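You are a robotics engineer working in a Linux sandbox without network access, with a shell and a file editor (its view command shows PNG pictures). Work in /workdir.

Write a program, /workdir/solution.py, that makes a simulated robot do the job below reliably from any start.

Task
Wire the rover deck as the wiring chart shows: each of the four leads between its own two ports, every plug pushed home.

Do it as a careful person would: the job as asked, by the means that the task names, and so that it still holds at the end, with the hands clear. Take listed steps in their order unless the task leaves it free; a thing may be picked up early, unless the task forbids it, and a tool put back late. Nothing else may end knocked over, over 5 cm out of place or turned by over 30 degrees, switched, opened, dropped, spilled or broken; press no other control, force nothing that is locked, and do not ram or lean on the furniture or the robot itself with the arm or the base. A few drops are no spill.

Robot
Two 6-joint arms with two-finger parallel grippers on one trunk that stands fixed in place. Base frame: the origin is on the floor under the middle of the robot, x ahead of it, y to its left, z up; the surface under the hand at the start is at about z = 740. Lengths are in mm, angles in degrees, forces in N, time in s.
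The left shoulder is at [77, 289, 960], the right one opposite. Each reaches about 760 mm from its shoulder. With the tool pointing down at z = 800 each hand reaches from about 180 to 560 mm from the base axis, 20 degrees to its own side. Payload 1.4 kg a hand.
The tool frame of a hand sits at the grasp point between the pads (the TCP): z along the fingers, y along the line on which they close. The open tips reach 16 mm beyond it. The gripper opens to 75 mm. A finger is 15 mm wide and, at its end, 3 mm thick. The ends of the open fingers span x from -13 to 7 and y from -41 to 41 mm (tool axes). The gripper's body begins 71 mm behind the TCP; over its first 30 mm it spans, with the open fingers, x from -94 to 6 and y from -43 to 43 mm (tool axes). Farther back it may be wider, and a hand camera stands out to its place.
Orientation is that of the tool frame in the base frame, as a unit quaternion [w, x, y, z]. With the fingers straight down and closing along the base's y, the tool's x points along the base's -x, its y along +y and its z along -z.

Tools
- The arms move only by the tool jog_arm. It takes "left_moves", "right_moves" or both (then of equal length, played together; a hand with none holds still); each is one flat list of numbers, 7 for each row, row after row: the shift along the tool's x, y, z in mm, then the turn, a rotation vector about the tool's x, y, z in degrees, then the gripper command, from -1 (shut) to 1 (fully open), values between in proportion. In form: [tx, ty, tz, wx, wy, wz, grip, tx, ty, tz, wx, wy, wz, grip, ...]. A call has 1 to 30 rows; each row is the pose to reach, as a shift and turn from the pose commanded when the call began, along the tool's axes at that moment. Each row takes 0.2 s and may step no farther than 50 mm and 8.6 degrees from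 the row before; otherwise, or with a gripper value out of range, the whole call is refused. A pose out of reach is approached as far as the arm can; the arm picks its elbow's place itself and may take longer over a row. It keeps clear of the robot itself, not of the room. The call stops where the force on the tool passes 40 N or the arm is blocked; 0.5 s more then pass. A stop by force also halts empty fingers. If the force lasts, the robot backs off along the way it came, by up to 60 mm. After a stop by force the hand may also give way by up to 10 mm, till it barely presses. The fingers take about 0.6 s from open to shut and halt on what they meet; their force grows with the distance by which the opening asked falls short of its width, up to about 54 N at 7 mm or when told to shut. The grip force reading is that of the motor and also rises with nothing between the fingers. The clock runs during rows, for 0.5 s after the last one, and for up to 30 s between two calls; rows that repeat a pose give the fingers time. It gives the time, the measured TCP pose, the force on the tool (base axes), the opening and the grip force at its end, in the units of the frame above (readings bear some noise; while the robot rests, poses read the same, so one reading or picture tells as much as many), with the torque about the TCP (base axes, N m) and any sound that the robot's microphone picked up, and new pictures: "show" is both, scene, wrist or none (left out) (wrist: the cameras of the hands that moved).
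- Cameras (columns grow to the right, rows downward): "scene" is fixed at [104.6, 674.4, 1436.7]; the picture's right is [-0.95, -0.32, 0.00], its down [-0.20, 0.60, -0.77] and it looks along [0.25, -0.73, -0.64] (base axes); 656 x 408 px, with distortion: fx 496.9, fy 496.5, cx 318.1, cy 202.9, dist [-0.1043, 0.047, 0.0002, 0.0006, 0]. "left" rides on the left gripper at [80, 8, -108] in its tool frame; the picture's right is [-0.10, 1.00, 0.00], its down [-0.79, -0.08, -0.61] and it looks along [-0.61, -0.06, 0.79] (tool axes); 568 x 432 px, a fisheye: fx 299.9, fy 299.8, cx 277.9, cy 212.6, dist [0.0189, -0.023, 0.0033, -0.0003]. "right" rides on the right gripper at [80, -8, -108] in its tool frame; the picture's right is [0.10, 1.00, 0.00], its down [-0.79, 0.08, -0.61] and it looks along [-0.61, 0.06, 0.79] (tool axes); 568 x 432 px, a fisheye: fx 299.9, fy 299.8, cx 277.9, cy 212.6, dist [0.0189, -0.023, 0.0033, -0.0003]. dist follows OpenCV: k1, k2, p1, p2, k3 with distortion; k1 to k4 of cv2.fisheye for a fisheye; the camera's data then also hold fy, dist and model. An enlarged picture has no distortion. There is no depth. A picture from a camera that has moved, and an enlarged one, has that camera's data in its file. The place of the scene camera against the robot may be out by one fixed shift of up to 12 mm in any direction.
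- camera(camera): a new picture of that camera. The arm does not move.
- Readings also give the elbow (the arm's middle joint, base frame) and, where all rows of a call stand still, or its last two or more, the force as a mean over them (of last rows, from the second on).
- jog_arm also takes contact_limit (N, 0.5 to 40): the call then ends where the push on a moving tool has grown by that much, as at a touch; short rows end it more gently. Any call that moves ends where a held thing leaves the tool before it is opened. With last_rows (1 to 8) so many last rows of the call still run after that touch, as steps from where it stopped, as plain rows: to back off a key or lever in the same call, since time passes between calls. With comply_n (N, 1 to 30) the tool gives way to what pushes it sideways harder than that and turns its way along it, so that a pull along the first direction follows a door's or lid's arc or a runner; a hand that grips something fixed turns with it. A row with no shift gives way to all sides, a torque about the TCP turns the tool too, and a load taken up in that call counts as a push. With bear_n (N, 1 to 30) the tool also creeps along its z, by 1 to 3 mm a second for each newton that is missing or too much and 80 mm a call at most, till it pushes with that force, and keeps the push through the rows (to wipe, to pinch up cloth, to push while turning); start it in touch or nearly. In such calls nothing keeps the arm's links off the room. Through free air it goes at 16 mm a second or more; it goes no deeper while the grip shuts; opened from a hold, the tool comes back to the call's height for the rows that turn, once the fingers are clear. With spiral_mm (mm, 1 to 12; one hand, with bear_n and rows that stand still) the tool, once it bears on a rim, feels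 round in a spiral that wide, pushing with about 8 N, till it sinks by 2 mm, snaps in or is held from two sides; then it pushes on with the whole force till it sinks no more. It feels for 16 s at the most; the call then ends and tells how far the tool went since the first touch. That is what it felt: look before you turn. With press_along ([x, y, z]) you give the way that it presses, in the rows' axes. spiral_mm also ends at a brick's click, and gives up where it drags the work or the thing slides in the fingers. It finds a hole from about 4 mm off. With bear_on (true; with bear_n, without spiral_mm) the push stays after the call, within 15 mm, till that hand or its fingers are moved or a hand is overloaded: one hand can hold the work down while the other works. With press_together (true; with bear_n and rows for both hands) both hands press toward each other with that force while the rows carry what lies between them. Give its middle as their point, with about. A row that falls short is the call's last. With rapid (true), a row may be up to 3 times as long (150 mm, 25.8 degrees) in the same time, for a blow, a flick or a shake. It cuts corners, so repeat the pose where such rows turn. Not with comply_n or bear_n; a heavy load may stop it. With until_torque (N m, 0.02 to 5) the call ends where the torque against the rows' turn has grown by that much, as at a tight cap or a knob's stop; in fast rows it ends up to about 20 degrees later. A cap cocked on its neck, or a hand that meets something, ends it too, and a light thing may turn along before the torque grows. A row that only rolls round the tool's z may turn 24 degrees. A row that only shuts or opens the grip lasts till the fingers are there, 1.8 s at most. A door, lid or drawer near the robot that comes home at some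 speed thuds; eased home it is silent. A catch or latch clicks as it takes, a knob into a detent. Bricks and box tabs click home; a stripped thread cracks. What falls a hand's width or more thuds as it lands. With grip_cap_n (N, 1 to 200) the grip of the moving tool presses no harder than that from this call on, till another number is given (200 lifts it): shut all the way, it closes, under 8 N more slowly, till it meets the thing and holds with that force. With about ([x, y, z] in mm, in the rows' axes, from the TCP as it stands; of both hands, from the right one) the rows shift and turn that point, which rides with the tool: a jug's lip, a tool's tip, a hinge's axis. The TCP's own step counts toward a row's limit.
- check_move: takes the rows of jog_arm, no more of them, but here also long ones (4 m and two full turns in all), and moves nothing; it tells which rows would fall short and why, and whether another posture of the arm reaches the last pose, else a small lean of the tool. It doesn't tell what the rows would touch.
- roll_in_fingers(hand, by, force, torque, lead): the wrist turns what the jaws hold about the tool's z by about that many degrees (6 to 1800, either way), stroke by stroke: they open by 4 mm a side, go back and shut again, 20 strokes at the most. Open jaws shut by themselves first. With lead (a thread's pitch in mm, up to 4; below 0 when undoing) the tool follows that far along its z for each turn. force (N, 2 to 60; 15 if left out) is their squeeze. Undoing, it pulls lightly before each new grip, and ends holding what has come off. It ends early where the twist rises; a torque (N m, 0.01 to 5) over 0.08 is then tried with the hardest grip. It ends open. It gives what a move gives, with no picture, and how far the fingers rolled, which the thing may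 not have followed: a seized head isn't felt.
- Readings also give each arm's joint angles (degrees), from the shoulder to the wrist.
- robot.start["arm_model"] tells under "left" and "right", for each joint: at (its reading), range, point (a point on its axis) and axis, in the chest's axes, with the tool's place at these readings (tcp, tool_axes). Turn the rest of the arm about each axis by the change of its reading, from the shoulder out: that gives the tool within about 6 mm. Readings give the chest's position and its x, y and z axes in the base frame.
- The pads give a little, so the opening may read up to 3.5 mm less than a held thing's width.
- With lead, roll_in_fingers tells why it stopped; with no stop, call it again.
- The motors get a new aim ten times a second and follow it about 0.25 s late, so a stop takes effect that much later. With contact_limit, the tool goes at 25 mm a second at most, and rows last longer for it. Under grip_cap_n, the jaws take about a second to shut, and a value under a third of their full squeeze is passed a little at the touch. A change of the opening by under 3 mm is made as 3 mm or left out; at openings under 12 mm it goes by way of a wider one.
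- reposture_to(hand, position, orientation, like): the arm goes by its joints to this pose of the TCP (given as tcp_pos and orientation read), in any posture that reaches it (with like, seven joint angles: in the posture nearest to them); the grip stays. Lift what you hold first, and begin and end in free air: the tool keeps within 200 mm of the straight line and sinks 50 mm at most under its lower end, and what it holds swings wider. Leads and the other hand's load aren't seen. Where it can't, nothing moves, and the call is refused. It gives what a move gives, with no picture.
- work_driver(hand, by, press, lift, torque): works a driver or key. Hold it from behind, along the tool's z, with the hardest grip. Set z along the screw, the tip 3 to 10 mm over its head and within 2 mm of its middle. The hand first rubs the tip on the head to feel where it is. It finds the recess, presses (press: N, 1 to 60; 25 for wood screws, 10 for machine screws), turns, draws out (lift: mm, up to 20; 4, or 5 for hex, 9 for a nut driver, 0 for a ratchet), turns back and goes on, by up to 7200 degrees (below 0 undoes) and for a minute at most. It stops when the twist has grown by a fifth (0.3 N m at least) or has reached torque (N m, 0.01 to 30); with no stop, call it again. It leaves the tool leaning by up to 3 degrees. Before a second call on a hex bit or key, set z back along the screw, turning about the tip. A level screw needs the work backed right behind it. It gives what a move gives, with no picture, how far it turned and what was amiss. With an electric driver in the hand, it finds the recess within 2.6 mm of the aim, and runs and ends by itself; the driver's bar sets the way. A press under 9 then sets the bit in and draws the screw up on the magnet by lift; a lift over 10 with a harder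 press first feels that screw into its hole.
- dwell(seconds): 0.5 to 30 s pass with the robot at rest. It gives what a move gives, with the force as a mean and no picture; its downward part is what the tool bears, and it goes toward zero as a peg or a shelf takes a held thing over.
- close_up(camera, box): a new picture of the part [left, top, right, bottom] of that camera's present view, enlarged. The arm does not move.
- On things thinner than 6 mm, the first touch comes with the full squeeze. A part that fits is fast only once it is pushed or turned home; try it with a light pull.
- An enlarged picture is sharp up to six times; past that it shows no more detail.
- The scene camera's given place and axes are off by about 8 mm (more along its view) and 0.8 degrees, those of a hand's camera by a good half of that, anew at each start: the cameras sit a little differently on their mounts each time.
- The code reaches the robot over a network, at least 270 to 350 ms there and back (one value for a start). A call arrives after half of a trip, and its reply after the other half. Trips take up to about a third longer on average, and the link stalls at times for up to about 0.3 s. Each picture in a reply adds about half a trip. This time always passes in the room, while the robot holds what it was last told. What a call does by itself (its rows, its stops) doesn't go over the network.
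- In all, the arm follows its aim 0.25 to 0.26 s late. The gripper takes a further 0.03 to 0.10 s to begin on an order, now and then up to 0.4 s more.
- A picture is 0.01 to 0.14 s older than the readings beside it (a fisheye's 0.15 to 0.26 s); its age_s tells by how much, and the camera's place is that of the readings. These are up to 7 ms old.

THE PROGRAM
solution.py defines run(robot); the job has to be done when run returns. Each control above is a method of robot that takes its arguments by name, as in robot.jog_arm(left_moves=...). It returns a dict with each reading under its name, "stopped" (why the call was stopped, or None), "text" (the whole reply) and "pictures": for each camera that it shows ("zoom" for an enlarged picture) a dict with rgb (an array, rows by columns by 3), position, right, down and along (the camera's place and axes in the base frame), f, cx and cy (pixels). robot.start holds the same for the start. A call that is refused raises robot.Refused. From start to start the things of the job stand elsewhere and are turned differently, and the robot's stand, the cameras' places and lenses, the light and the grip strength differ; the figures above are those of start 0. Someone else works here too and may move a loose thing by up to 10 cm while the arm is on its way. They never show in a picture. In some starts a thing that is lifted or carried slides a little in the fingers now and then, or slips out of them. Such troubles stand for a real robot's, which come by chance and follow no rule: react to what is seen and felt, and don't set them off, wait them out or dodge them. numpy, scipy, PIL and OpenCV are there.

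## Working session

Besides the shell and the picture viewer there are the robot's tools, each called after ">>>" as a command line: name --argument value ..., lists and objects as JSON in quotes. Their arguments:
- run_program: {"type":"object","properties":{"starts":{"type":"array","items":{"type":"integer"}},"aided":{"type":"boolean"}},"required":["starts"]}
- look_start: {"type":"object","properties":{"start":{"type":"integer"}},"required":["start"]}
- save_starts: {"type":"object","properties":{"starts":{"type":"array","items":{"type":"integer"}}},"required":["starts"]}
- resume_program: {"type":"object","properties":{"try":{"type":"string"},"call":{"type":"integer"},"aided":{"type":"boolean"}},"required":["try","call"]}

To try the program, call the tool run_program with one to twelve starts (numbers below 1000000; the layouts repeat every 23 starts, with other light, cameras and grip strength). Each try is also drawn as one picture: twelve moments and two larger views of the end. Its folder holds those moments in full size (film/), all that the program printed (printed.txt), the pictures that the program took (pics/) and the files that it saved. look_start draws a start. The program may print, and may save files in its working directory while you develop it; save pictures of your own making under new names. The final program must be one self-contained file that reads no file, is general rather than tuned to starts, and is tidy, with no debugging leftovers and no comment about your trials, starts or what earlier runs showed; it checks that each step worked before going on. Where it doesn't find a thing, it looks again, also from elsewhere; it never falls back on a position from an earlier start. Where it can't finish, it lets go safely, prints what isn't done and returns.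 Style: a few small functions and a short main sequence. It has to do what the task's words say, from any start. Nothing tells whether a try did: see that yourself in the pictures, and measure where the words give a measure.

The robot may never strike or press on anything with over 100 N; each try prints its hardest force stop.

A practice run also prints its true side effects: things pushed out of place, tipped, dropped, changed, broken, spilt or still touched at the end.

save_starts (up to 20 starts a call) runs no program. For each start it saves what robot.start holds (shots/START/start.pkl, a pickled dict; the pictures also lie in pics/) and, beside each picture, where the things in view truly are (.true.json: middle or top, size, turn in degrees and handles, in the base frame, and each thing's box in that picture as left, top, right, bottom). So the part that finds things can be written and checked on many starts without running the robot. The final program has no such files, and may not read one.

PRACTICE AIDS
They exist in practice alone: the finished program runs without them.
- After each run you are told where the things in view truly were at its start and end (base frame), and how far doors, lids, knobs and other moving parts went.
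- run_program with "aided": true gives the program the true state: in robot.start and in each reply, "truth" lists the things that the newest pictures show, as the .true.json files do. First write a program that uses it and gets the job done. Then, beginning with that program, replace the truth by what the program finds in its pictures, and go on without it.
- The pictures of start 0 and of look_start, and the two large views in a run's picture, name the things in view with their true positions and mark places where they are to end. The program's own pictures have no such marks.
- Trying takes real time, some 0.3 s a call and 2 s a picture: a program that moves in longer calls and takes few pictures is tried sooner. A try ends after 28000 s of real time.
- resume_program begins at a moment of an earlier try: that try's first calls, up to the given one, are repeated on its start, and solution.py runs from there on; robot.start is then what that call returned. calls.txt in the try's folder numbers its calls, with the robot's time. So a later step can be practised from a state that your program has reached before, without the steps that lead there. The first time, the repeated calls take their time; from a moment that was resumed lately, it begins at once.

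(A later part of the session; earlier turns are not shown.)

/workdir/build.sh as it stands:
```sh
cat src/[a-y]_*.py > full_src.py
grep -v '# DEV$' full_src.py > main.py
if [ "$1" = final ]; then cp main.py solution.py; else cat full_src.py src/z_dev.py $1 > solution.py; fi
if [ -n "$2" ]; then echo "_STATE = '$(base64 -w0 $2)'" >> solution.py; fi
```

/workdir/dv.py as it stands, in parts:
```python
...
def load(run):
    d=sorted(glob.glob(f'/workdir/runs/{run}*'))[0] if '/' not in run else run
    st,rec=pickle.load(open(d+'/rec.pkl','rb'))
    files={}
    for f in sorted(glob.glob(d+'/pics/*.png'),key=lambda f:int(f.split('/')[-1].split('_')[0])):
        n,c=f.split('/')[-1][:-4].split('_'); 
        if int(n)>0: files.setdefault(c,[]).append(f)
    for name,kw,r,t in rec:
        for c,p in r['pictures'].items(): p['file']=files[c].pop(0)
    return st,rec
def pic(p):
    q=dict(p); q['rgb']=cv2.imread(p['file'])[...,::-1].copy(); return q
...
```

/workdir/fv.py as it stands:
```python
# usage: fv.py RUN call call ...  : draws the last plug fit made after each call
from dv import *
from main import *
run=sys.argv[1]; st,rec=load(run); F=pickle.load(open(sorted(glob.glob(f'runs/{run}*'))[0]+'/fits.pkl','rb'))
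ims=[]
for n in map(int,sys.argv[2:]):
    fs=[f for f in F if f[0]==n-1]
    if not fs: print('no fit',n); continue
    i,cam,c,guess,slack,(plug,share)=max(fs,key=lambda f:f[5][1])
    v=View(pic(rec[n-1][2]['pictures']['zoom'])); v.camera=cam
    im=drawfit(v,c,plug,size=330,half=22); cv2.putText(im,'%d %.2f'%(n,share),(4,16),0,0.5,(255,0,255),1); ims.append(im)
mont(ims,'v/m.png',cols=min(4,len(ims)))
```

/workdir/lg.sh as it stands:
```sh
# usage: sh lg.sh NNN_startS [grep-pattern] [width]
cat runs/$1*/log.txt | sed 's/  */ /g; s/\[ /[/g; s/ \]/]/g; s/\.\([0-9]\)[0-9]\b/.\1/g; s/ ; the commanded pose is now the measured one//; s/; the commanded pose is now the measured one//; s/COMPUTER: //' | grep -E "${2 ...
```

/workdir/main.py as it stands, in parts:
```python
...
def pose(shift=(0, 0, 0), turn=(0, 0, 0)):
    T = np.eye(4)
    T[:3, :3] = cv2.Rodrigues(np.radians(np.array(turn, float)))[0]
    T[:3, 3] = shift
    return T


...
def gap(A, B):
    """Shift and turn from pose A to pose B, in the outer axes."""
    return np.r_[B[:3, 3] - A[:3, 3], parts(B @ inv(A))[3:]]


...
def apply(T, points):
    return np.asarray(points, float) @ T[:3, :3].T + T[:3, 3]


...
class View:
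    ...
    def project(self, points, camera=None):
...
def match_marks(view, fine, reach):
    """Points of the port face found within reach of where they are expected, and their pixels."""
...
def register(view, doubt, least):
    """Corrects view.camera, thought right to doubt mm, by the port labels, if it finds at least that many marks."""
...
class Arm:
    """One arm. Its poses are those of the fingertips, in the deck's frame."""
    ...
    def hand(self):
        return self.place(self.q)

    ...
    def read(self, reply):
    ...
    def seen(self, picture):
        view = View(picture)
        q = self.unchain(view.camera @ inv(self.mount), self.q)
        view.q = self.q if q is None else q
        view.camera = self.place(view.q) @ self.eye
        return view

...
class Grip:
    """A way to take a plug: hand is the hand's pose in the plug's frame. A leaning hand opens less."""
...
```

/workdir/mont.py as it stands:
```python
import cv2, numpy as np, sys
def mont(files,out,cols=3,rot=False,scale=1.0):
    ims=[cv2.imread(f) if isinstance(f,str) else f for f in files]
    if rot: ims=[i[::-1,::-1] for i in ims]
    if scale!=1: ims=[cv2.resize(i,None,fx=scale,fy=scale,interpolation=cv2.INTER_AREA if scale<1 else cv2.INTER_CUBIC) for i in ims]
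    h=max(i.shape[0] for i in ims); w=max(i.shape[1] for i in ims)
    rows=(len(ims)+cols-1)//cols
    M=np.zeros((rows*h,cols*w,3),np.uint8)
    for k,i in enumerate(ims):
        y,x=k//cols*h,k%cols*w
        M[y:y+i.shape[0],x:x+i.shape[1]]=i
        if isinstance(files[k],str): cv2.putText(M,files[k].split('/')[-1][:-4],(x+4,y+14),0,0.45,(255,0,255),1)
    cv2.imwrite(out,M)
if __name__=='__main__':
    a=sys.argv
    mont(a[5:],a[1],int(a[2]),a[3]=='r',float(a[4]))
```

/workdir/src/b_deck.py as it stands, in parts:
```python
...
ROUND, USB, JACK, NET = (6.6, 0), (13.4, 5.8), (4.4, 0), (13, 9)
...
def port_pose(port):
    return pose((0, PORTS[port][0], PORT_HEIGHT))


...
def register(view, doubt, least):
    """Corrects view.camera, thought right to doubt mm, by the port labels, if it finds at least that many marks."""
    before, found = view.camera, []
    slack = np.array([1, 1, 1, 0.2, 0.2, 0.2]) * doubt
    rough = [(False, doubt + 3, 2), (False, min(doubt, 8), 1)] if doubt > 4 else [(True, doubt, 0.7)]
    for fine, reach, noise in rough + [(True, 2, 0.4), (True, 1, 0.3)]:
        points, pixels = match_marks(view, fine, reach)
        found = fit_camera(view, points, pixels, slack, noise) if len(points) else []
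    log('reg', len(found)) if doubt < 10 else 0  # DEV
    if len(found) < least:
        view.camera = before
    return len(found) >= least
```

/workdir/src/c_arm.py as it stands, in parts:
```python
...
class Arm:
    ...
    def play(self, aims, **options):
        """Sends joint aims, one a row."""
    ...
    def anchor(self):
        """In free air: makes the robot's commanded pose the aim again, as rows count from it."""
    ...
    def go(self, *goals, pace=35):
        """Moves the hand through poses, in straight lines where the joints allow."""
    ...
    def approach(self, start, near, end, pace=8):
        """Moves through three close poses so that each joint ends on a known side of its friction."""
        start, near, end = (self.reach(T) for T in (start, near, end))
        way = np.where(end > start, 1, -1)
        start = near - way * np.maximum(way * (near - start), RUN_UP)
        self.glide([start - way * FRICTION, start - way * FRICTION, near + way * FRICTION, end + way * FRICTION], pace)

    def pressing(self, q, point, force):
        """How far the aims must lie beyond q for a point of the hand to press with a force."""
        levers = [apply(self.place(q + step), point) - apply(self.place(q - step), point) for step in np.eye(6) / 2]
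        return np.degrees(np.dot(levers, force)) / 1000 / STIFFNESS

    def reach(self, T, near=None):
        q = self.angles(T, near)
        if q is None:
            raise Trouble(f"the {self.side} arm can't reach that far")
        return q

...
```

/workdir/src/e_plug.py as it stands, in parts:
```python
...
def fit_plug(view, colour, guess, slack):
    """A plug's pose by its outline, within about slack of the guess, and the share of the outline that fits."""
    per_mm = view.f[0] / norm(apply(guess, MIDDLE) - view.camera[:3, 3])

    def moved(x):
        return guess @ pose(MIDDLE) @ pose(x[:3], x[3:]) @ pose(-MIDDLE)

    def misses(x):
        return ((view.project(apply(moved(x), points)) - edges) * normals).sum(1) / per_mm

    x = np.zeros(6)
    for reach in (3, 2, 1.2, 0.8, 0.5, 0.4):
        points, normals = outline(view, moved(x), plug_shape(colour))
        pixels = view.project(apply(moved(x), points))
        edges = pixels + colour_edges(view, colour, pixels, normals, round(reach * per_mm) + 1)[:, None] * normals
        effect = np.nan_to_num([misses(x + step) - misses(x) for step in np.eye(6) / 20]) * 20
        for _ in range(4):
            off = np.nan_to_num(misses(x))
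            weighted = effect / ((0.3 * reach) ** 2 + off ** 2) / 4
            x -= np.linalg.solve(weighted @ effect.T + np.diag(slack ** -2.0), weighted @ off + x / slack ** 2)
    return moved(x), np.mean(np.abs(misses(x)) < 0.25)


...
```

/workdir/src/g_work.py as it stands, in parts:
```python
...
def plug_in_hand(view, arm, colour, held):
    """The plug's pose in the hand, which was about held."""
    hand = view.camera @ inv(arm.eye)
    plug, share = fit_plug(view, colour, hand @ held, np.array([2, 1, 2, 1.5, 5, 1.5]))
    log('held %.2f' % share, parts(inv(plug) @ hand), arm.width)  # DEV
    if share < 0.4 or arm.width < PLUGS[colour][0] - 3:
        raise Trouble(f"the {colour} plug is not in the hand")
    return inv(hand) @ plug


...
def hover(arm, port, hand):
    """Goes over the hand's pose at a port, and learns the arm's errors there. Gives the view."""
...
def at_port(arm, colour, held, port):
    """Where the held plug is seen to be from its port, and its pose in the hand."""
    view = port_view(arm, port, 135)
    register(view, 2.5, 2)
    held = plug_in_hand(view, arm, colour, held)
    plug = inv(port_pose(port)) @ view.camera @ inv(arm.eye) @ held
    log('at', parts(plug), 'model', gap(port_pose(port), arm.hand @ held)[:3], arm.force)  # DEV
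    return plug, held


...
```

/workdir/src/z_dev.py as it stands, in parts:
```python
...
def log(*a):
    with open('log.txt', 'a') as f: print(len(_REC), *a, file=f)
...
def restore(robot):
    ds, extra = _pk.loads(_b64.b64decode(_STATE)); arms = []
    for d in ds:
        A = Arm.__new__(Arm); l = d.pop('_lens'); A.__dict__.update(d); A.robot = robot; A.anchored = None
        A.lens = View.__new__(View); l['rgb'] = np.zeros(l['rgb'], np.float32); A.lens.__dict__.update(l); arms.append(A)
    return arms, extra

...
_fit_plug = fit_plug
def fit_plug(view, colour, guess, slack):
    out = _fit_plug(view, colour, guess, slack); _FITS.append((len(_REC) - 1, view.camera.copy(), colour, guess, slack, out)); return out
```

```bash
cd /workdir && sh lg.sh 020_start3 '^(8[0-5]|1[12][0-9]|13[0-1]|24[0-4]|3[2-6][0-9]) (at|push|reg|REPLY|held 0.[0-4]|width)' 100 | awk '/ reg /{r=$3;next}{print $0, "r" r}'
```

```text
83 width 10.4 r
85 held 0.1 [-20.6 -0.0 -2.5 -0.1 148.9 0.3] 10.4 r
110 width 10.9 r
117 at [-21.2 -0.9 -1.1 0.1 -0.6 -0.4] model [-23.0 -1.2 -1.0] [-4.9 -1.9 0.4] r8
119 at [-17.4 0.0 1.4 0.0 0.1 0.1] model [-18.5 0.2 1.5] [-3.1 -1.2 -0.5] r8
121 at [-16.8 -0.1 1.1 0.3 -0.3 0.0] model [-18.3 0.2 1.4] [-4.1 -1. 0.1] r8
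122 push 18  r8
123 at [-6.1 -0.5 0.5 0.2 -0.3 0.1] model [-6.7 0.0 0.3] [-4.4 -1.4 3.4] r6
124 REPLY stopped in row 12 (right hand): the arm was blocked [] r6
124 push 27  r6
125 at [-4.6 -0.4 0.7 0.5 0.1 0.5] model [-5.1 -0.3 0.7] [1.1 0.2 -2.9] r6
126 REPLY stopped in row 11 (right hand): the arm was blocked [] r6
126 push 33  r6
127 at [-4.0 -0.4 0.8 1.6 0.6 0.5] model [-4.4 0.2 1.4] [-2.3 -1.9 -4.5] r6
128 REPLY stopped in row 11 (right hand): the arm was blocked [] r6
128 push 38  r6
129 at [-4.0 -0.4 1.0 2.4 2.5 0.6] model [-4.1 0.1 1.5] [-3.9 -4.4 0.3] r6
130 REPLY stopped in row 11 (right hand): the arm was blocked [] r6
130 push 43  r6
131 at [-3.8 -0.3 0.9 3.2 2.4 0.8] model [-4.1 0.2 1.6] [-2.8 -3.1 -2.4] r6
244 held 0.2 [-18.1 0.1 -5.5 0.6 146.1 -1.6] 17.1 r8
322 width 12.3 r8
324 held 0.4 [-23.0 0.3 -4.2 -0.2 148.3 0.1] 12.0 r8
329 at [-17.2 -0.2 1.4 0.3 -0.9 -0.3] model [-17.2 0.2 0.8] [-3.5 0.6 0.4] r0
331 at [-12.8 -2.7 -0.5 0.4 -0.2 -3.2] model [-12.5 -2.1 -0.7] [-4.3 0.7 0.9] r0
333 at [-13.8 2.4 -0.2 0.0 -0.3 -1.5] model [-13.3 3.1 0.1] [-5. 0.4 0.5] r0
335 at [-10.6 3.7 -0.5 -0.0 0.9 -0.0] model [-13.6 1.6 -1.1] [-3.8 1.1 -0.9] r6
337 at [-13.8 -0.8 -0.3 0.0 0.1 0.2] model [-13.6 -0.1 -0.5] [-3.6 1.3 0.5] r0
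338 push 18  r0
339 at [-10.3 1.1 -9.3 0.0 11.0 -0.1] model [-14.4 -0.3 -8.8] [-2.7 -0.2 2.2] r6
341 at [-17.9 -0.1 2.7 -0.0 -7.8 0.5] model [-17.3 0.4 2.9] [-4.1 1.3 1.1] r0
343 at [-15.2 -0.3 -8.4 0.2 8.7 -0.5] model [-14.7 0.1 -8.8] [-2.7 0.1 0.5] r0
345 at [-14.9 0.1 6.7 -0.6 -6.6 0.2] model [-14.4 0.5 6.5] [-4. 0.2 0.1] r0
347 at [-14.5 -0.6 -2.5 -0.2 0.3 -0.2] model [-14.2 0. -2.5] [-5.5 0.5 1.3] r0
349 at [-14.2 0.9 -1.6 -0.4 2.2 -0.0] model [-13.7 1.4 -1.6] [-4.1 1.4 1.4] r0
351 at [-13.4 0.1 -0.1 0.1 1.5 0.2] model [-13.1 0.8 -0.2] [-4.6 1. 0.1] r0
352 push 18  r0
353 at [-14.4 -0.0 -7.9 1.0 12.2 0.1] model [-14.2 0.6 -7.9] [-4.5 0.7 0.3] r0
355 at [-18.3 -0.6 3.1 -0.4 -7.7 0.5] model [-17.8 -0.1 2.9] [-2.6 0.3 0.9] r0
357 held 0.4 [-22.3 0.4 -4.3 -7.1 149.1 -0.0] 12.0 r0
357 at [-14.6 -0.0 -4.9 0.1 -0.1 0.] model [-14.4 0.5 -5.3] [-3.3 0.6 0.5] r0
359 at [-14.5 0.5 -2.2 -0.0 1.3 0.0] model [-14.1 0.9 -2.7] [-4.2 0.6 0.8] r0
361 at [-14.0 -0.6 -0.1 -0.0 1.1 0.1] model [-13.5 -0.1 -0.1] [-4.1 0.7 0.2] r0
362 push 18  r0
363 at [-10.5 1.3 -6.5 -0.1 10.4 0.0] model [-13.7 1.1 -7.1] [-3.7 -1.2 -0.1] r6
```

View /workdir/runs/020_start1/film.png

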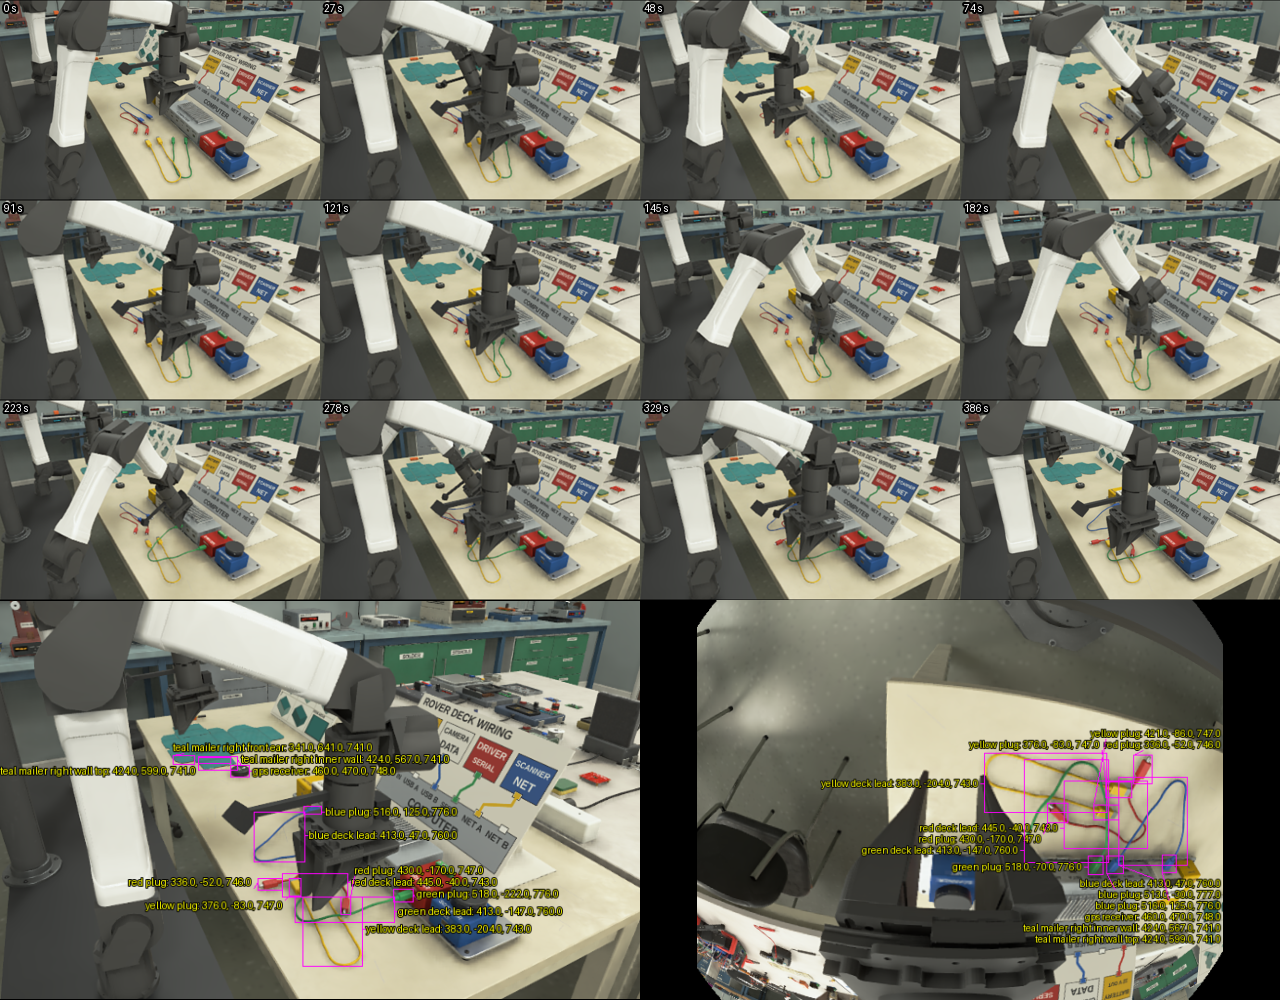

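```bash
cd /workdir && sh lg.sh 020_start1 '^(20[1-9]|21[0-9]|22[0-9]|5[0-9]|6[0-3]) ' 150 | grep -v real; cat > pv.py <<'E'
# usage: pv.py RUN size call call ... : shows the pictures of these calls, upright
from dv import *
st,rec=load(sys.argv[1]); S=int(sys.argv[2]); ims=[]
for n in map(int,sys.argv[3:]):
    while not rec[n-1][2]['pictures']: n-=1
    for p in rec[n-1][2]['pictures'].values():
        im=cv2.imread(p['file'])[::-1,::-1]; im=cv2.resize(im,None,fx=S/im.shape[1],fy=S/im.shape[1],interpolation=cv2.INTER_AREA); cv2.putText(im,str(n),(4,16),0,0.5,(255,0,255),1); ims.append(im)
mont(ims,'v/m.png',cols=min(len(ims),max(1,1300//S)))
E
python3 pv.py 020_start3 420 85 131 136 244 326 331
```

```text
50 JOB green DRIVER: SERIAL [-16.4 -59.7 6.1 -0.1 -0.9 62.4] right [-21. 0. -2.7 -3.8 146.5 -12.8] [-86. -120. 6. 0. 0. 0.]
53 pick [-14.1 -63.6 4.3 -0.6 -1.4 62.9] hand [-2.4 1.3 41.4]
55 pick [-13.8 -66.2 4.9 -0.3 -0.8 62.7] hand [-0.9 2.1 11.7]
56 down [-0.8 0.1 0.4] [0.3 0.5 2.6]
57 width 11.1
62 CHECKPOINT 1
201 JOB red BATTERY: 12 V OUT [-29.5 -63.0 6.5 -0.3 0.1 -114.] right [-7. 0. -1.4 -154.0 -8.0 45.6] [-100. -134. 6.5 0. 0. -90.]
205 pick [-28.0 -63.1 4.4 1.2 -0.3 -112.8] hand [-1.5 -2.5 41.3]
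207 pick [-28.9 -63.6 5.3 0.9 -0.3 -113.2] hand [-0.0 0.5 11.2]
208 down [-0.0 -0.4 1.6] [-1.3 -0.5 5.4]
209 width 12.3
214 CHECKPOINT 6
220 TROUBLE the left arm can't reach that far
```

View /workdir/v/m.png

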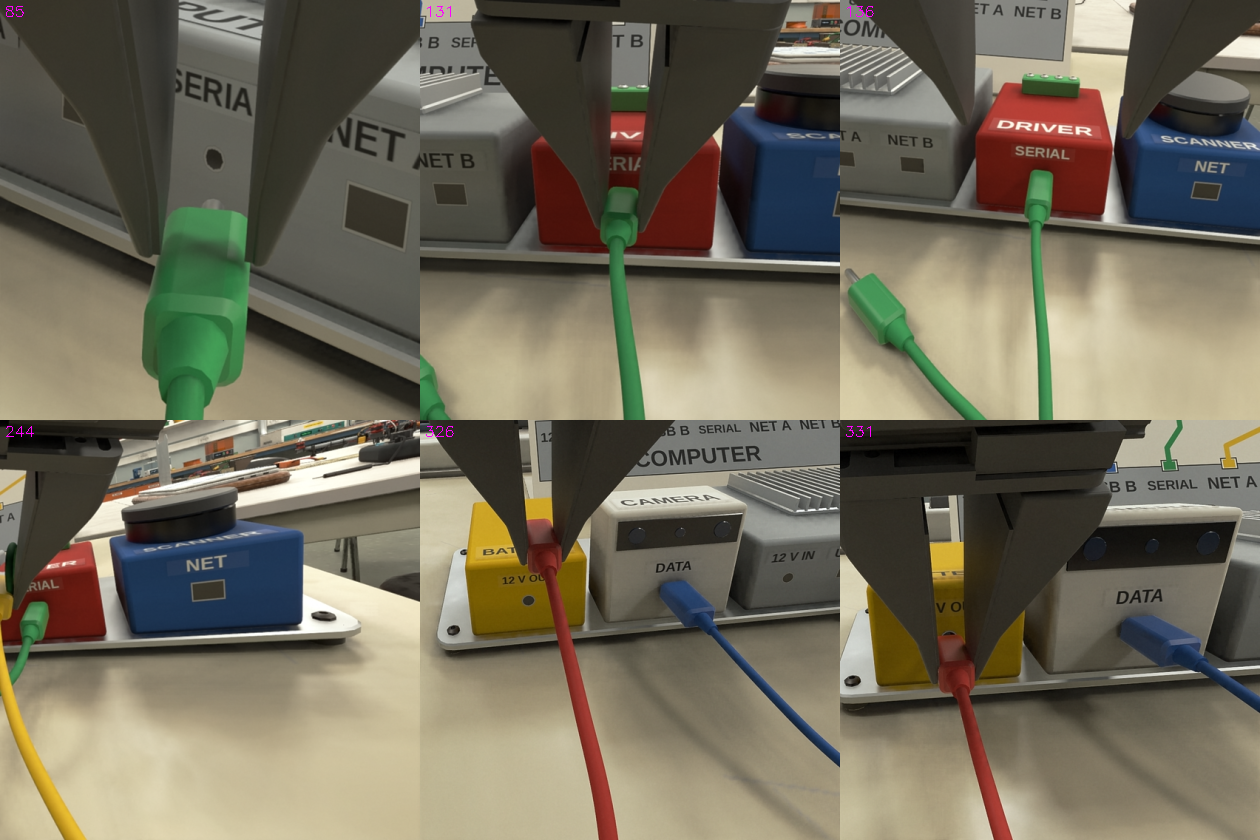

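```bash
cd /workdir && cat >> dv.py <<'E'
def arms_of(run,k):
    import main as M
    d=sorted(glob.glob(f'/workdir/runs/{run}*'))[0]
    ds,extra=pickle.load(open(f'{d}/cp_{k}.pkl','rb')); arms=[]
    for d in ds:
        A=M.Arm.__new__(M.Arm); A.__dict__.update(d); arms.append(A)
    return arms,extra
def view_of(rec,A,n):
    k=n-1
    while A.side+'_tcp_pos' not in rec[k][2]: k-=1
    A.read(rec[k][2]); return A.seen(pic(list(rec[n-1][2]['pictures'].values())[0]))
E
grep CHECKP runs/020_start3/log.txt | tr '\n' ' '; cat > t9.py <<'E'
from dv import *
from main import *
st,rec=load('020_start3'); arms,_=arms_of('020_start3',9); A=arms[0]
for n in (326,335,339,363,370,384,428):
    while not rec[n-1][2]['pictures']: n+=1
    v=view_of(rec,A,n); c0=v.camera
    ok=register(v,9,4); P,px=match_marks(v,True,1)
    print(n,ok,'hand',A.hand[:3,3],'corr',gap(c0@inv(A.eye),v.camera@inv(A.eye)))
    if len(P): print('    ',[(round(p[1]),round(p[2]),*(np.round(q-v.project(p),1).tolist())) for p,q in zip(P,px)])
E
python3 t9.py
```

```text
38 CHECKPOINT 0 63 CHECKPOINT 1 92 CHECKPOINT 2 136 CHECKPOINT 3 168 CHECKPOINT 4 198 CHECKPOINT 5 224 CHECKPOINT 6 251 CHECKPOINT 7 285 CHECKPOINT 8 310 CHECKPOINT 9 370 CHECKPOINT 10 428 CHECKPOINT 11 326 True hand [-51.13 262.42  85.35] corr [ 0.3  -1.37  2.15 -0.62 -0.72 -0.11]
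     [(276, 51, 0.0, 0.1), (272, 51, -0.1, -0.0), (266, 51, -0.0, 0.0), (259, 51, -0.2, 0.1), (262, 36, 0.3, -0.1), (183, 51, 0.2, -0.2), (178, 51, -0.2, 0.0), (173, 51, -0.0, -0.1), (167, 51, 0.1, -0.0), (112, 51, -0.2, 0.2), (107, 51, -0.1, 0.0), (100, 51, 0.1, -0.0), (93, 51, -0.0, 0.1), (89, 51, 0.0, 0.0), (100, 36, 0.1, -0.0)]
335 True hand [-35.11 266.2   29.96] corr [ 1.71  0.57  1.66 -0.51 -0.    0.44]
     [(272, 51, -0.1, 0.0), (266, 51, 0.1, 0.0), (183, 51, 0.2, -0.2), (178, 51, -0.4, 0.1), (173, 51, -0.1, 0.0), (167, 51, 0.2, 0.0)]
339 True hand [-34.99 263.91  26.19] corr [ 3.18  0.88  0.91 -0.77 -1.01 -0.01]
     [(266, 51, -0.1, 0.1), (262, 36, 0.1, -0.1), (183, 51, 0.4, -0.2), (178, 51, -0.3, 0.1), (173, 51, -0.1, 0.0), (167, 51, 0.1, 0.1)]
363 True hand [-34.68 265.44  27.91] corr [ 2.43 -0.29  1.45 -0.74 -0.51  0.03]
     [(266, 51, -0.1, 0.0), (262, 36, 0.1, -0.0), (183, 51, 0.3, -0.2), (178, 51, -0.3, 0.1), (173, 51, -0.1, -0.0), (167, 51, 0.1, 0.1)]
370 True hand [-47.38 262.26  83.86] corr [ 0.25 -1.37  2.   -0.62 -0.78 -0.14]
     [(276, 51, 0.1, 0.1), (272, 51, -0.1, -0.0), (266, 51, 0.0, -0.0), (259, 51, -0.1, 0.1), (254, 51, -0.2, 0.0), (250, 51, -0.1, 0.2), (262, 36, 0.3, -0.2), (183, 51, 0.3, -0.2), (178, 51, -0.1, -0.0), (173, 51, 0.0, -0.1), (167, 51, 0.2, -0.0), (112, 51, -0.2, 0.2), (107, 51, -0.1, 0.0), (100, 51, 0.1, -0.1), (93, 51, -0.0, 0.1), (89, 51, 0.0, 0.0), (100, 36, 0.1, -0.1)]
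384 True hand [-47.94 262.89  81.99] corr [ 0.48 -1.38  1.88 -0.63 -0.7  -0.17]
     [(276, 51, 0.0, 0.1), (272, 51, -0.1, -0.0), (266, 51, -0.0, 0.0), (259, 51, -0.2, 0.2), (262, 36, 0.3, -0.2), (183, 51, 0.2, -0.2), (178, 51, -0.2, 0.0), (173, 51, 0.0, -0.1), (167, 51, 0.1, 0.0), (112, 51, -0.2, 0.2), (107, 51, -0.1, 0.0), (100, 51, 0.1, -0.1), (93, 51, -0.0, 0.1), (89, 51, 0.0, 0.0), (100, 36, 0.1, -0.1)]
428 True hand [-47.85 265.5   85.18] corr [ 0.34 -0.86  2.13 -0.65 -0.75 -0.16]
     [(276, 51, 0.1, 0.0), (272, 51, -0.1, -0.0), (266, 51, 0.0, -0.0), (259, 51, -0.1, 0.1), (254, 51, -0.2, 0.0), (250, 51, -0.1, 0.2), (262, 36, 0.3, -0.2), (183, 51, 0.3, -0.2), (178, 51, -0.1, 0.0), (173, 51, 0.0, -0.1), (167, 51, 0.1, -0.0), (112, 51, -0.2, 0.2), (107, 51, -0.1, 0.0), (100, 51, 0.1, -0.1), (93, 51, -0.0, 0.1), (89, 51, 0.0, 0.0), (100, 36, 0.1, -0.1)]
```

```bash
cd /workdir && sh lg.sh 020_start3 '^(32[0-9]|3[3-4][0-9]) held' 100; python3 fv.py 020_start3 324 331 335 339 343 345 85 131
```

```text
324 held 0.4 [-23.0 0.3 -4.2 -0.2 148.3 0.1] 12.0
329 held 0.6 [-23.2 0.4 -3.9 -0.8 149.3 -0.3] 12.0
331 held 0.5 [-23.3 0.5 -3.7 -4.8 149.6 0.1] 12.0
333 held 0.5 [-23.2 0.5 -3.7 -6.8 149.8 0.5] 12.0
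335 held 0.6 [-22.7 0.5 -4.0 -7.0 149.3 0.1] 12.0
337 held 0.5 [-23. 0.5 -3.8 -6.9 149.6 0.0] 12.0
339 held 0.5 [-21.5 0.4 -4.1 -7.7 140.9 -0.3] 12.0
341 held 0.6 [-22.2 0.4 -4.4 -7.0 148.6 -0.0] 12.0
343 held 0.5 [-21.5 0.4 -4.1 -7.5 140.2 -0.7] 12.0
345 held 0.5 [-21.8 0.4 -4.8 -7.1 147.8 0.2] 12.0
347 held 0.5 [-22.1 0.5 -4.4 -7.2 148.9 0.2] 12.0
349 held 0.6 [-22.3 0.5 -4.3 -7.0 148.8 0.7] 12.0
```

View /workdir/v/m.png

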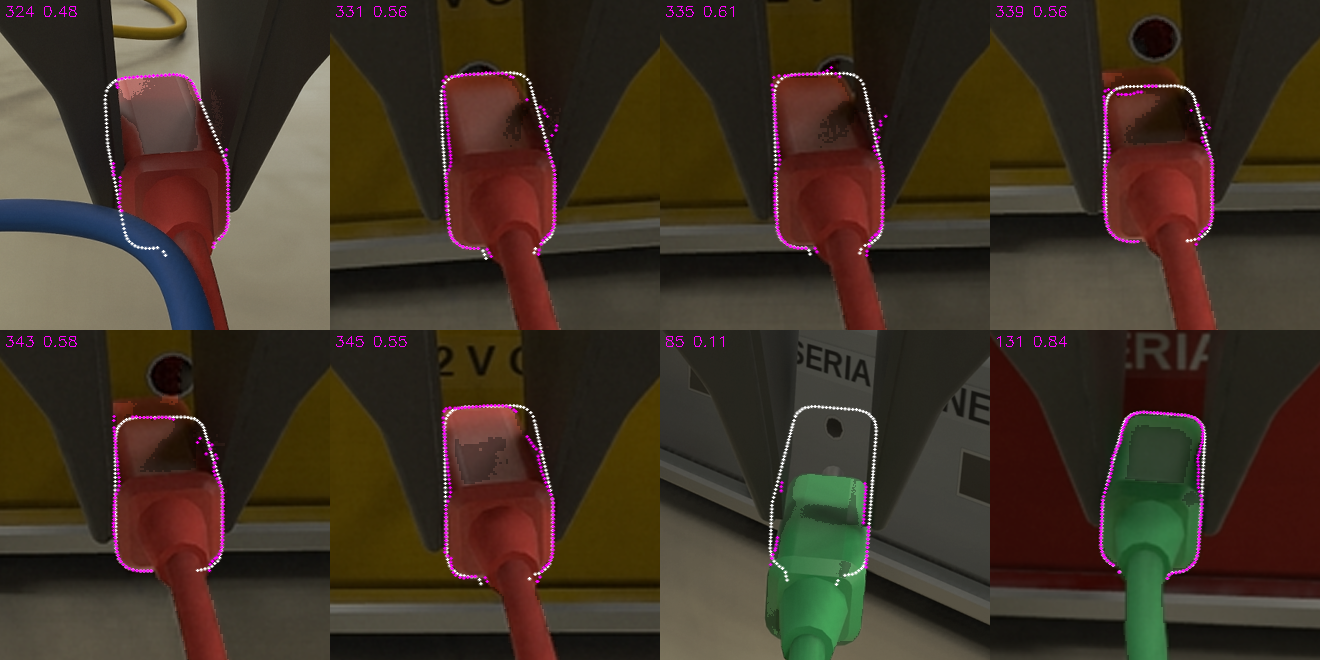

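```bash
cd /workdir && grep CHECKP runs/020_start2/log.txt | tr '\n' ' '; python3 - <<'E'
p='src/b_deck.py'; s=open(p).read()
s=s.replace('''    rough = [(False, doubt + 3, 2), (False, min(doubt, 8), 1)] if doubt > 4 else [(True, doubt, 0.7)]
''','''    rough = [(False, doubt + 3, 2), (False, 8, 1)] if doubt > 6 else [(False, doubt, 1), (True, 4, 1)]
''')
open(p,'w').write(s)
p='src/e_plug.py'; s=open(p).read()
s=s.replace('def fit_plug(view, colour, guess, slack):','def fit_plug(view, colour, guess, slack, reaches=(3, 2, 1.2, 0.8, 0.5, 0.4)):')
s=s.replace('for reach in (3, 2, 1.2, 0.8, 0.5, 0.4):','for reach in reaches:')
open(p,'w').write(s)
p='src/z_dev.py'; s=open(p).read()
s=s.replace('def fit_plug(view, colour, guess, slack):','def fit_plug(view, colour, guess, slack, *a):').replace('_fit_plug(view, colour, guess, slack);','_fit_plug(view, colour, guess, slack, *a);')
open(p,'w').write(s)
p='src/g_work.py'; s=open(p).read()
s=s.replace('''    plug, share = fit_plug(view, colour, hand @ held, np.array([2, 1, 2, 1.5, 5, 1.5]))
''','''    kept = fit_plug(view, colour, hand @ held, np.array([0.5, 0.3, 0.3, 1, 0.7, 0.7]), (0.8, 0.5, 0.4))
    moved = fit_plug(view, colour, hand @ held, np.array([2, 1, 2, 2, 5, 1.5]))
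    plug, share = moved if moved[1] > kept[1] + 0.1 else kept
''')
s=s.replace('register(view, 2.5, 2)','register(view, 5, 4)')
open(p,'w').write(s)
E
cat > e7.py <<'E'
def probe(arm, held, aim, nose, F=0.8, N=16, over=7, up=2):
    def short(d): return pose((-nose - d, 0, up)) @ aim @ inv(held)
    arm.approach(short(16), short(6), short(1.5))
    ahead = (arm.reach(pose((5, 0, 0)) @ arm.hand) - arm.q) / 5
    wag = arm.pressing(arm.q, apply(held, (nose, 0, 0)), (0, F, 0))
    arm.play([arm.aim + ahead * (1.5 + over * i / N) + wag * np.sin(i * np.pi / 2) for i in range(N + 1)])
@harness
def run(robot):
    arms, wired = restore(robot)
    arm = arms[0]; arm.read(robot.start); arm.aim = arm.q; arm.opening = 0; arm.anchor()
    colour, port = 'blue', 'COMPUTER: USB B'; nose = 9
    held = inv(Grip(arm, colour, 33).hand)
    arm.go(pose((-20, 0, 0)) @ arm.hand)
    view = hover(arm, port, port_pose(port) @ inv(held))
    held = plug_in_hand(view, arm, colour, held)
    arm.go(pose((-nose - 25, 0, 8)) @ port_pose(port) @ inv(held))
    for F in (0.8, 1.3):
      for dy, dz in ((0,0),(1.5,0),(-1.5,0),(3,0),(-3,0),(0,1.5),(0,-1.5),(0,3),(0,-3),(4.5,0),(-4.5,0)):
        log('TRY', F, dy, dz)
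        probe(arm, held, pose((0, dy, dz)) @ port_pose(port), nose, F)
        plug, held = at_port(arm, colour, held, port)
E
sh build.sh e7.py runs/020_start2/cp_3.pkl
```

```text
42 CHECKPOINT 0 70 CHECKPOINT 1 98 CHECKPOINT 2 137 CHECKPOINT 3 188 CHECKPOINT 4 226 CHECKPOINT 5 
```

>>> resume_program --try "runs/020_start2" --call 154

```text
start 2: the program ran to its end; ended at 446 s after 71 calls; force stops 0; side effects: rv blue lead a is still touched; picture: runs/021_start2/film.png
truly, at the start (base frame, mm): red deck lead middle [265.0, 289.0, 743.0]; red plug middle [258.0, 177.0, 746.0], turned -172.0 degrees; red plug middle [303.0, 184.0, 746.0], turned -172.0 degrees; blue deck lead middle [459.0, 196.0, 743.0]; blue plug middle [382.0, 115.0, 746.0], turned 149.0 degrees; blue plug middle [421.0, 91.0, 746.0], turned 148.0 degrees; green deck lead middle [426.0, -199.0, 743.0]; green plug middle [369.0, -101.0, 746.0], turned 19.0 degrees; green plug middle [412.0, -86.0, 746.0], turned 19.0 degrees; yellow deck lead middle [281.0, -132.0, 743.0]; yellow plug middle [279.0, -9.0, 747.0], turned -10.0 degrees; yellow plug middle [324.0, -17.0, 747.0], turned -10.0 degrees
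truly, at the end (base frame, mm): red deck lead middle [244.0, 286.0, 743.0]; red plug middle [256.0, 177.0, 746.0], turned -167.0 degrees; red plug middle [269.0, 181.0, 746.0], turned -166.0 degrees; blue deck lead middle [360.0, 149.0, 759.0]; blue plug middle [458.0, 69.0, 777.0], turned -88.0 degrees; blue plug middle [465.0, 224.0, 776.0], turned -86.0 degrees; green deck lead middle [277.0, -84.0, 746.0]; green plug middle [374.0, -29.0, 747.0], turned -65.0 degrees; green plug middle [383.0, -46.0, 747.0], turned -68.0 degrees; yellow deck lead middle [280.0, -131.0, 743.0]; yellow plug middle [279.0, -9.0, 747.0], turned -10.0 degrees; yellow plug middle [324.0, -16.0, 747.0], turned -11.0 degrees; wiring chart middle [761.0, 4.0, 873.0], turned -87.0 degrees
truly, parts that move: teal mailer right inner wall turns from 90 (shut) to 0 (open) degrees: 0 at the start, 0 to 0 on the way, 0 at the end; teal mailer right wall top turns from 90 (shut) to 0 (open) degrees: 0 at the start, 0 to 0 on the way, 0 at the end; teal mailer right front ear turns from 90 (shut) to 0 (open) degrees: -0 at the start, -0 to -0 on the way, -0 at the end
```

```bash
cd /workdir && sh lg.sh 021 'TRY| at |REPLY|rror' 100 | paste - - 
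```

```text
5 TRY 0.8 0 0	8 at [-9.1 -0.2 0.7 0.6 2.3 -1.7] model [-10.2 0.3 0.4] [-3.5 1.2 2.4]
8 TRY 0.8 1.5 0	11 at [-9.7 3.0 -1.7 0.8 1.8 -1.5] model [-11.1 3.4 -1.6] [-1.9 0.2 0.9]
11 TRY 0.8 -1.5 0	14 at [-9.3 0.1 0.6 1.0 1.9 -1.5] model [-10.7 0.7 0.5] [-4.7 1.9 1.]
14 TRY 0.8 3 0	17 at [-9.8 3.7 -1.4 -0.0 1.3 -1.5] model [-11.1 4.1 -1.1] [-2.6 -0.5 1.9]
17 TRY 0.8 -3 0	20 at [-9.9 -1.8 -2.2 1.0 3.1 -1.4] model [-11.0 -1.3 -2.4] [-5.6 1.3 0.7]
20 TRY 0.8 0 1.5	23 at [-9.4 -0.3 1.0 0.5 2.6 -1.4] model [-10.5 0.4 0.9] [-1.8 -0.3 1.3]
23 TRY 0.8 0 -1.5	26 at [-9.6 0.8 -1.1 0.4 1.7 -1.5] model [-11.1 1.5 -1.1] [-4.3 0.7 3.4]
26 TRY 0.8 0 3	29 at [-9.7 2.5 0.5 0.6 2.3 -1.0] model [-10.9 3.3 0.7] [-4.1 0.4 0.8]
29 TRY 0.8 0 -3	32 at [-9.6 0.2 -1.0 0.4 1.5 -1.3] model [-10.8 0.9 -1.1] [-4.7 0.8 2.8]
32 TRY 0.8 4.5 0	35 at [-9.6 4.7 -1.1 0.3 2.0 -1.4] model [-11.0 5.4 -0.8] [-4.8 -0.6 2.2]
35 TRY 0.8 -4.5 0	38 at [-9.0 -0.8 0.7 1.6 1.7 -1.0] model [-10.1 -0.2 0.6] [-6. 2.1 2.8]
38 TRY 1.3 0 0	41 at [-9.6 0.9 -1. 0.6 1.8 -1.2] model [-10.7 1.7 -0.7] [-3.4 0.5 2.]
41 TRY 1.3 1.5 0	44 at [-9.7 3.8 -1.0 0.6 1.8 -1.1] model [-11.1 4.3 -0.6] [-3.2 0.4 1.1]
44 TRY 1.3 -1.5 0	47 at [-9.1 -0.7 0.7 0.7 1.8 -1.1] model [-10.4 -0.1 0.8] [-4.5 0.9 2.8]
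47 TRY 1.3 3 0	50 at [-9.7 3.2 -1.1 0.2 2.0 -1.3] model [-10.9 3.8 -0.8] [-3.3 -0.4 3.1]
50 TRY 1.3 -3 0	53 at [-9.1 -2.0 0.7 1.0 1.7 -0.8] model [-10.2 -1.2 1.1] [-3.7 -0.3 2.4]
53 TRY 1.3 0 1.5	56 at [-9.1 -0.5 0.7 0.2 1.7 -1.4] model [-10.6 0.1 1.0] [-2.8 0.3 1.1]
56 TRY 1.3 0 -1.5	59 at [-9.9 1.1 -4.3 0.4 1.9 -1.4] model [-11.2 1.8 -3.7] [-1.3 -0.6 0.9]
59 TRY 1.3 0 3	62 at [-9.7 1.8 0.2 0.5 2.2 -1.1] model [-10.8 2.4 0.6] [-2. 0.6 0.6]
62 TRY 1.3 0 -3	65 at [-9.7 -1.0 -1.0 0.5 1.4 -1.2] model [-10.8 -0.0 -1.0] [-4.9 0.4 3.8]
65 TRY 1.3 4.5 0	68 at [-9.8 5.0 -1.1 0.3 2.0 -1.3] model [-11.1 5.8 -1.0] [-3.5 0.1 2.5]
68 TRY 1.3 -4.5 0	71 at [-9.1 -1.4 0.7 1.2 1.8 -0.8] model [-10.4 -0.8 0.7] [-4.2 1.2 1.4]
```

```bash
cd /workdir && python3 - <<'E'
s=open('e7.py').read()
a=s.index('    for F in (0.8')
s=s[:a]+'''    def press(F, W):
        tip = apply(held, (nose, 0, 0)); P = [arm.pressing(arm.q, tip, f) for f in np.eye(3)]
        rows = [(2, 0), (4, 0)] + [(4, W * i / 16) for i in range(1, 17)] + [(7, W / 2), (10, 0), (F, 0), (F, 0), (F, 0), (8, 0), (4, 0), (0, 0)] if W else [(2,0),(5,0),(9,0),(F,0),(F,0),(F,0),(8,0),(4,0),(0,0)]
        arm.play([arm.aim + P[0] * f + w * (P[1] * np.sin(i * np.pi / 2) + P[2] * np.cos(i * np.pi / 2) * 0.5) for i, (f, w) in enumerate(rows)])
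    for W in (0, 4):
      for dy, dz in ((-1.5,-2),(0,-2),(1.5,0),(3,0),(-3,0),(-4.5,-2),(-1.5,4),(-1.5,-5),(-6,0)):
        log('TRY', W, dy, dz)
        probe(arm, held, pose((0, dy, dz)) @ port_pose(port), nose, 0.8)
        plug, held = at_port(arm, colour, held, port)
        press(12, W)
        plug, held = at_port(arm, colour, held, port)
        if plug[0, 3] > -8.5:
            q = arm.reach(pose((-8, 0, 0)) @ arm.hand); P = arm.pressing(arm.q, held[:3, 3], (-1, 0, 0))
            arm.play([q + P * f for f in (1, 3, 5, 3, 0)])
'''
open('e8.py','w').write(s)
E
sh build.sh e8.py runs/020_start2/cp_3.pkl
```

```text
(no output)
```

>>> resume_program --try "runs/020_start2" --call 154

```text
start 2: the program ran to its end; ended at 525 s after 107 calls; force stops 0; side effects: rv blue lead a is still touched; picture: runs/022_start2/film.png
truly, at the start (base frame, mm): red deck lead middle [265.0, 289.0, 743.0]; red plug middle [258.0, 177.0, 746.0], turned -172.0 degrees; red plug middle [303.0, 184.0, 746.0], turned -172.0 degrees; blue deck lead middle [459.0, 196.0, 743.0]; blue plug middle [382.0, 115.0, 746.0], turned 149.0 degrees; blue plug middle [421.0, 91.0, 746.0], turned 148.0 degrees; green deck lead middle [426.0, -199.0, 743.0]; green plug middle [369.0, -101.0, 746.0], turned 19.0 degrees; green plug middle [412.0, -86.0, 746.0], turned 19.0 degrees; yellow deck lead middle [281.0, -132.0, 743.0]; yellow plug middle [279.0, -9.0, 747.0], turned -10.0 degrees; yellow plug middle [324.0, -17.0, 747.0], turned -10.0 degrees
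truly, at the end (base frame, mm): red deck lead middle [244.0, 286.0, 743.0]; red plug middle [257.0, 177.0, 746.0], turned -166.0 degrees; red plug middle [269.0, 180.0, 746.0], turned -166.0 degrees; blue deck lead middle [356.0, 151.0, 759.0]; blue plug middle [449.0, 67.0, 774.0], turned -88.0 degrees; blue plug middle [465.0, 224.0, 776.0], turned -86.0 degrees; green deck lead middle [277.0, -84.0, 746.0]; green plug middle [374.0, -29.0, 747.0], turned -65.0 degrees; green plug middle [383.0, -46.0, 747.0], turned -68.0 degrees; yellow deck lead middle [280.0, -131.0, 743.0]; yellow plug middle [279.0, -9.0, 747.0], turned -10.0 degrees; yellow plug middle [324.0, -16.0, 747.0], turned -11.0 degrees; wiring chart middle [761.0, 4.0, 873.0], turned -87.0 degrees
```

```bash
cd /workdir && sh lg.sh 022 'TRY| at ' 100 | sed 's/ model.*//; s/^[0-9]* //' | paste - - -; sh lg.sh 022 'REPLY|rror|roub' 
```

```text
TRY 0 -1.5 -2	at [-9.0 -0.7 0.6 1.0 1.5 -1.5]	at [-6.7 -0.4 0.6 1.2 1.0 -1.8]
TRY 0 0 -2	at [-7.1 -0.5 0.6 0.4 1.0 -1.5]	at [-6.2 -0.8 0.6 0.5 1.0 -1.8]
TRY 0 1.5 0	at [-9.9 2.9 -1.3 -0.0 1.4 -1.5]	at [-9.9 2.9 -1.2 0.1 1.3 -1.5]
TRY 0 3 0	at [-9.9 5.4 -1.1 0.5 2.1 -1.1]	at [-9.8 5.4 -1.2 0.5 2.1 -1.3]
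TRY 0 -3 0	at [-9.2 -0.8 0.9 1.3 2.9 -1.1]	at [-7.5 -1.1 1.0 1.1 2.5 -1.3]
TRY 0 -4.5 -2	at [-9.5 -2.6 0.6 1.0 1.7 -1.0]	at [-7.5 -1.7 0.7 0.7 1.1 -0.9]
TRY 0 -1.5 4	at [-9.9 0.4 2.8 0.7 1.8 -0.9]	at [-9.8 0.3 2.6 0.9 2.3 -0.8]
TRY 0 -1.5 -5	at [-9.5 -2.3 0.7 0.7 1.1 -1.4]	at [-7.2 -1.6 0.6 0.8 0.8 -1.2]
TRY 0 -6 0	at [-10.1 -4.1 -1.9 0.8 2.0 -1.0]	at [-10.1 -4.1 -1.8 0.8 2.1 -1.2]
TRY 4 -1.5 -2	at [-9.1 -1.8 0.9 0.5 2.6 -1.2]	at [-7.3 -1.6 0.9 0.2 2.4 -1.3]
TRY 4 0 -2	at [-9.7 0.4 -0.9 0.4 1.7 -1.0]	at [-7.3 -1.2 0.8 -0.0 1.5 -1.3]
TRY 4 1.5 0	at [-9.8 2.5 -1.0 0.4 1.8 -1.1]	at [-7.4 -1.3 0.8 -0.1 2.0 -1.5]
TRY 4 3 0	at [-9.8 3.9 -1.1 0.3 1.5 -1.0]	at [-9.9 6.0 -1.1 0.8 1.8 -0.9]
TRY 4 -3 0	at [-9.2 -1.4 0.9 1.1 2.3 -0.8]	at [-6.6 -1.7 0.9 1.0 2.3 -1.0]
TRY 4 -4.5 -2	at [-9.4 -2.6 0.7 1.0 1.8 -0.9]	at [-6.7 -1.7 0.8 1.1 2.0 -0.9]
TRY 4 -1.5 4	at [-9.4 -1.0 1.0 0.6 2.6 -1.1]	at [-7.2 -1.3 0.9 0.6 2.5 -1.0]
TRY 4 -1.5 -5	at [-9.7 0.8 -7.9 0.5 1.7 -1.1]	at [-9.7 5.7 -8.6 1.5 2.1 -0.9]
TRY 4 -6 0	at [-9.4 -2.7 0.7 1.3 1.8 -0.7]	at [-6.8 -1.8 0.8 1.3 1.8 -0.6]
```

```bash
cd /workdir && cat > e9.py <<'E'
@harness
def run(robot):
    arms, wired = restore(robot)
    arm = arms[1]; arm.read(robot.start); arm.opening = 0
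    colour, port = 'green', 'DRIVER: SERIAL'; nose = 14
    held = inv(Grip(arm, colour, 33).hand)
    arm.aim = arm.q
    plug, held = at_port(arm, colour, held, port)
    for F in (30, 35, 40, 46):
        base = arm.aim
        P = arm.pressing(arm.q, held[:3, 3], (1, 0, 0))
        try: arm.play([base + P * f for f in (6, 12, 18, (18 + F) / 2, F, F, F, F - 14, F - 28, 0)], rapid=True)
        except Trouble as t: log(t)
        log('push', F, arm.heard, arm.force)
        plug, held = at_port(arm, colour, held, port)
        if arm.heard: break
E
sh build.sh e9.py runs/020_start3/cp_2.pkl
```

```text
(no output)
```

>>> resume_program --try "runs/020_start3" --call 124

```text
start 3: the program ran to its end; ended at 227 s after 5 calls; force stops 0; side effects: rv green lead a is still touched; picture: runs/023_start3/film.png
truly, at the start (base frame, mm): red deck lead middle [305.0, 217.0, 743.0]; red plug middle [254.0, 118.0, 746.0], turned 165.0 degrees; red plug middle [298.0, 106.0, 746.0], turned 165.0 degrees; blue deck lead middle [399.0, 209.0, 743.0]; blue plug middle [367.0, 102.0, 746.0], turned 175.0 degrees; blue plug middle [413.0, 99.0, 746.0], turned 175.0 degrees; green deck lead middle [456.0, -168.0, 743.0]; green plug middle [403.0, -67.0, 746.0], turned 16.0 degrees; green plug middle [447.0, -55.0, 746.0], turned 16.0 degrees; yellow deck lead middle [247.0, -140.0, 743.0]; yellow plug middle [282.0, -22.0, 747.0], turned -28.0 degrees; yellow plug middle [323.0, -44.0, 747.0], turned -28.0 degrees; gps receiver middle [410.0, 570.0, 748.0], turned -90.0 degrees
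truly, at the end (base frame, mm): red deck lead middle [305.0, 217.0, 743.0]; red plug middle [254.0, 118.0, 746.0], turned 165.0 degrees; red plug middle [298.0, 106.0, 746.0], turned 165.0 degrees; blue deck lead middle [399.0, 209.0, 743.0]; blue plug middle [367.0, 102.0, 746.0], turned 175.0 degrees; blue plug middle [413.0, 99.0, 746.0], turned 175.0 degrees; green deck lead middle [355.0, -138.0, 755.0]; green plug middle [467.0, -122.0, 776.0], turned -92.0 degrees; green plug middle [421.0, -57.0, 746.0], turned -34.0 degrees; yellow deck lead middle [242.0, -138.0, 742.0]; yellow plug middle [282.0, -22.0, 747.0], turned -28.0 degrees; yellow plug middle [322.0, -44.0, 747.0], turned -32.0 degrees; gps receiver middle [410.0, 570.0, 748.0], turned -90.0 degrees; wiring chart middle [779.0, 70.0, 873.0], turned -91.0 degrees; teal mailer right inner wall middle [373.0, 667.0, 741.0], turned to 0.0 degrees (shut 90.0, open 0.0); teal mailer right wall top middle [373.0, 699.0, 741.0], turned to 0.0 degrees (shut 90.0, open 0.0)
truly, parts that move: teal mailer right inner wall turns from 90 (shut) to 0 (open) degrees: 0 at the start, 0 to 0 on the way, 0 at the end; teal mailer right wall top turns from 90 (shut) to 0 (open) degrees: 0 at the start, 0 to 0 on the way, 0 at the end
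```

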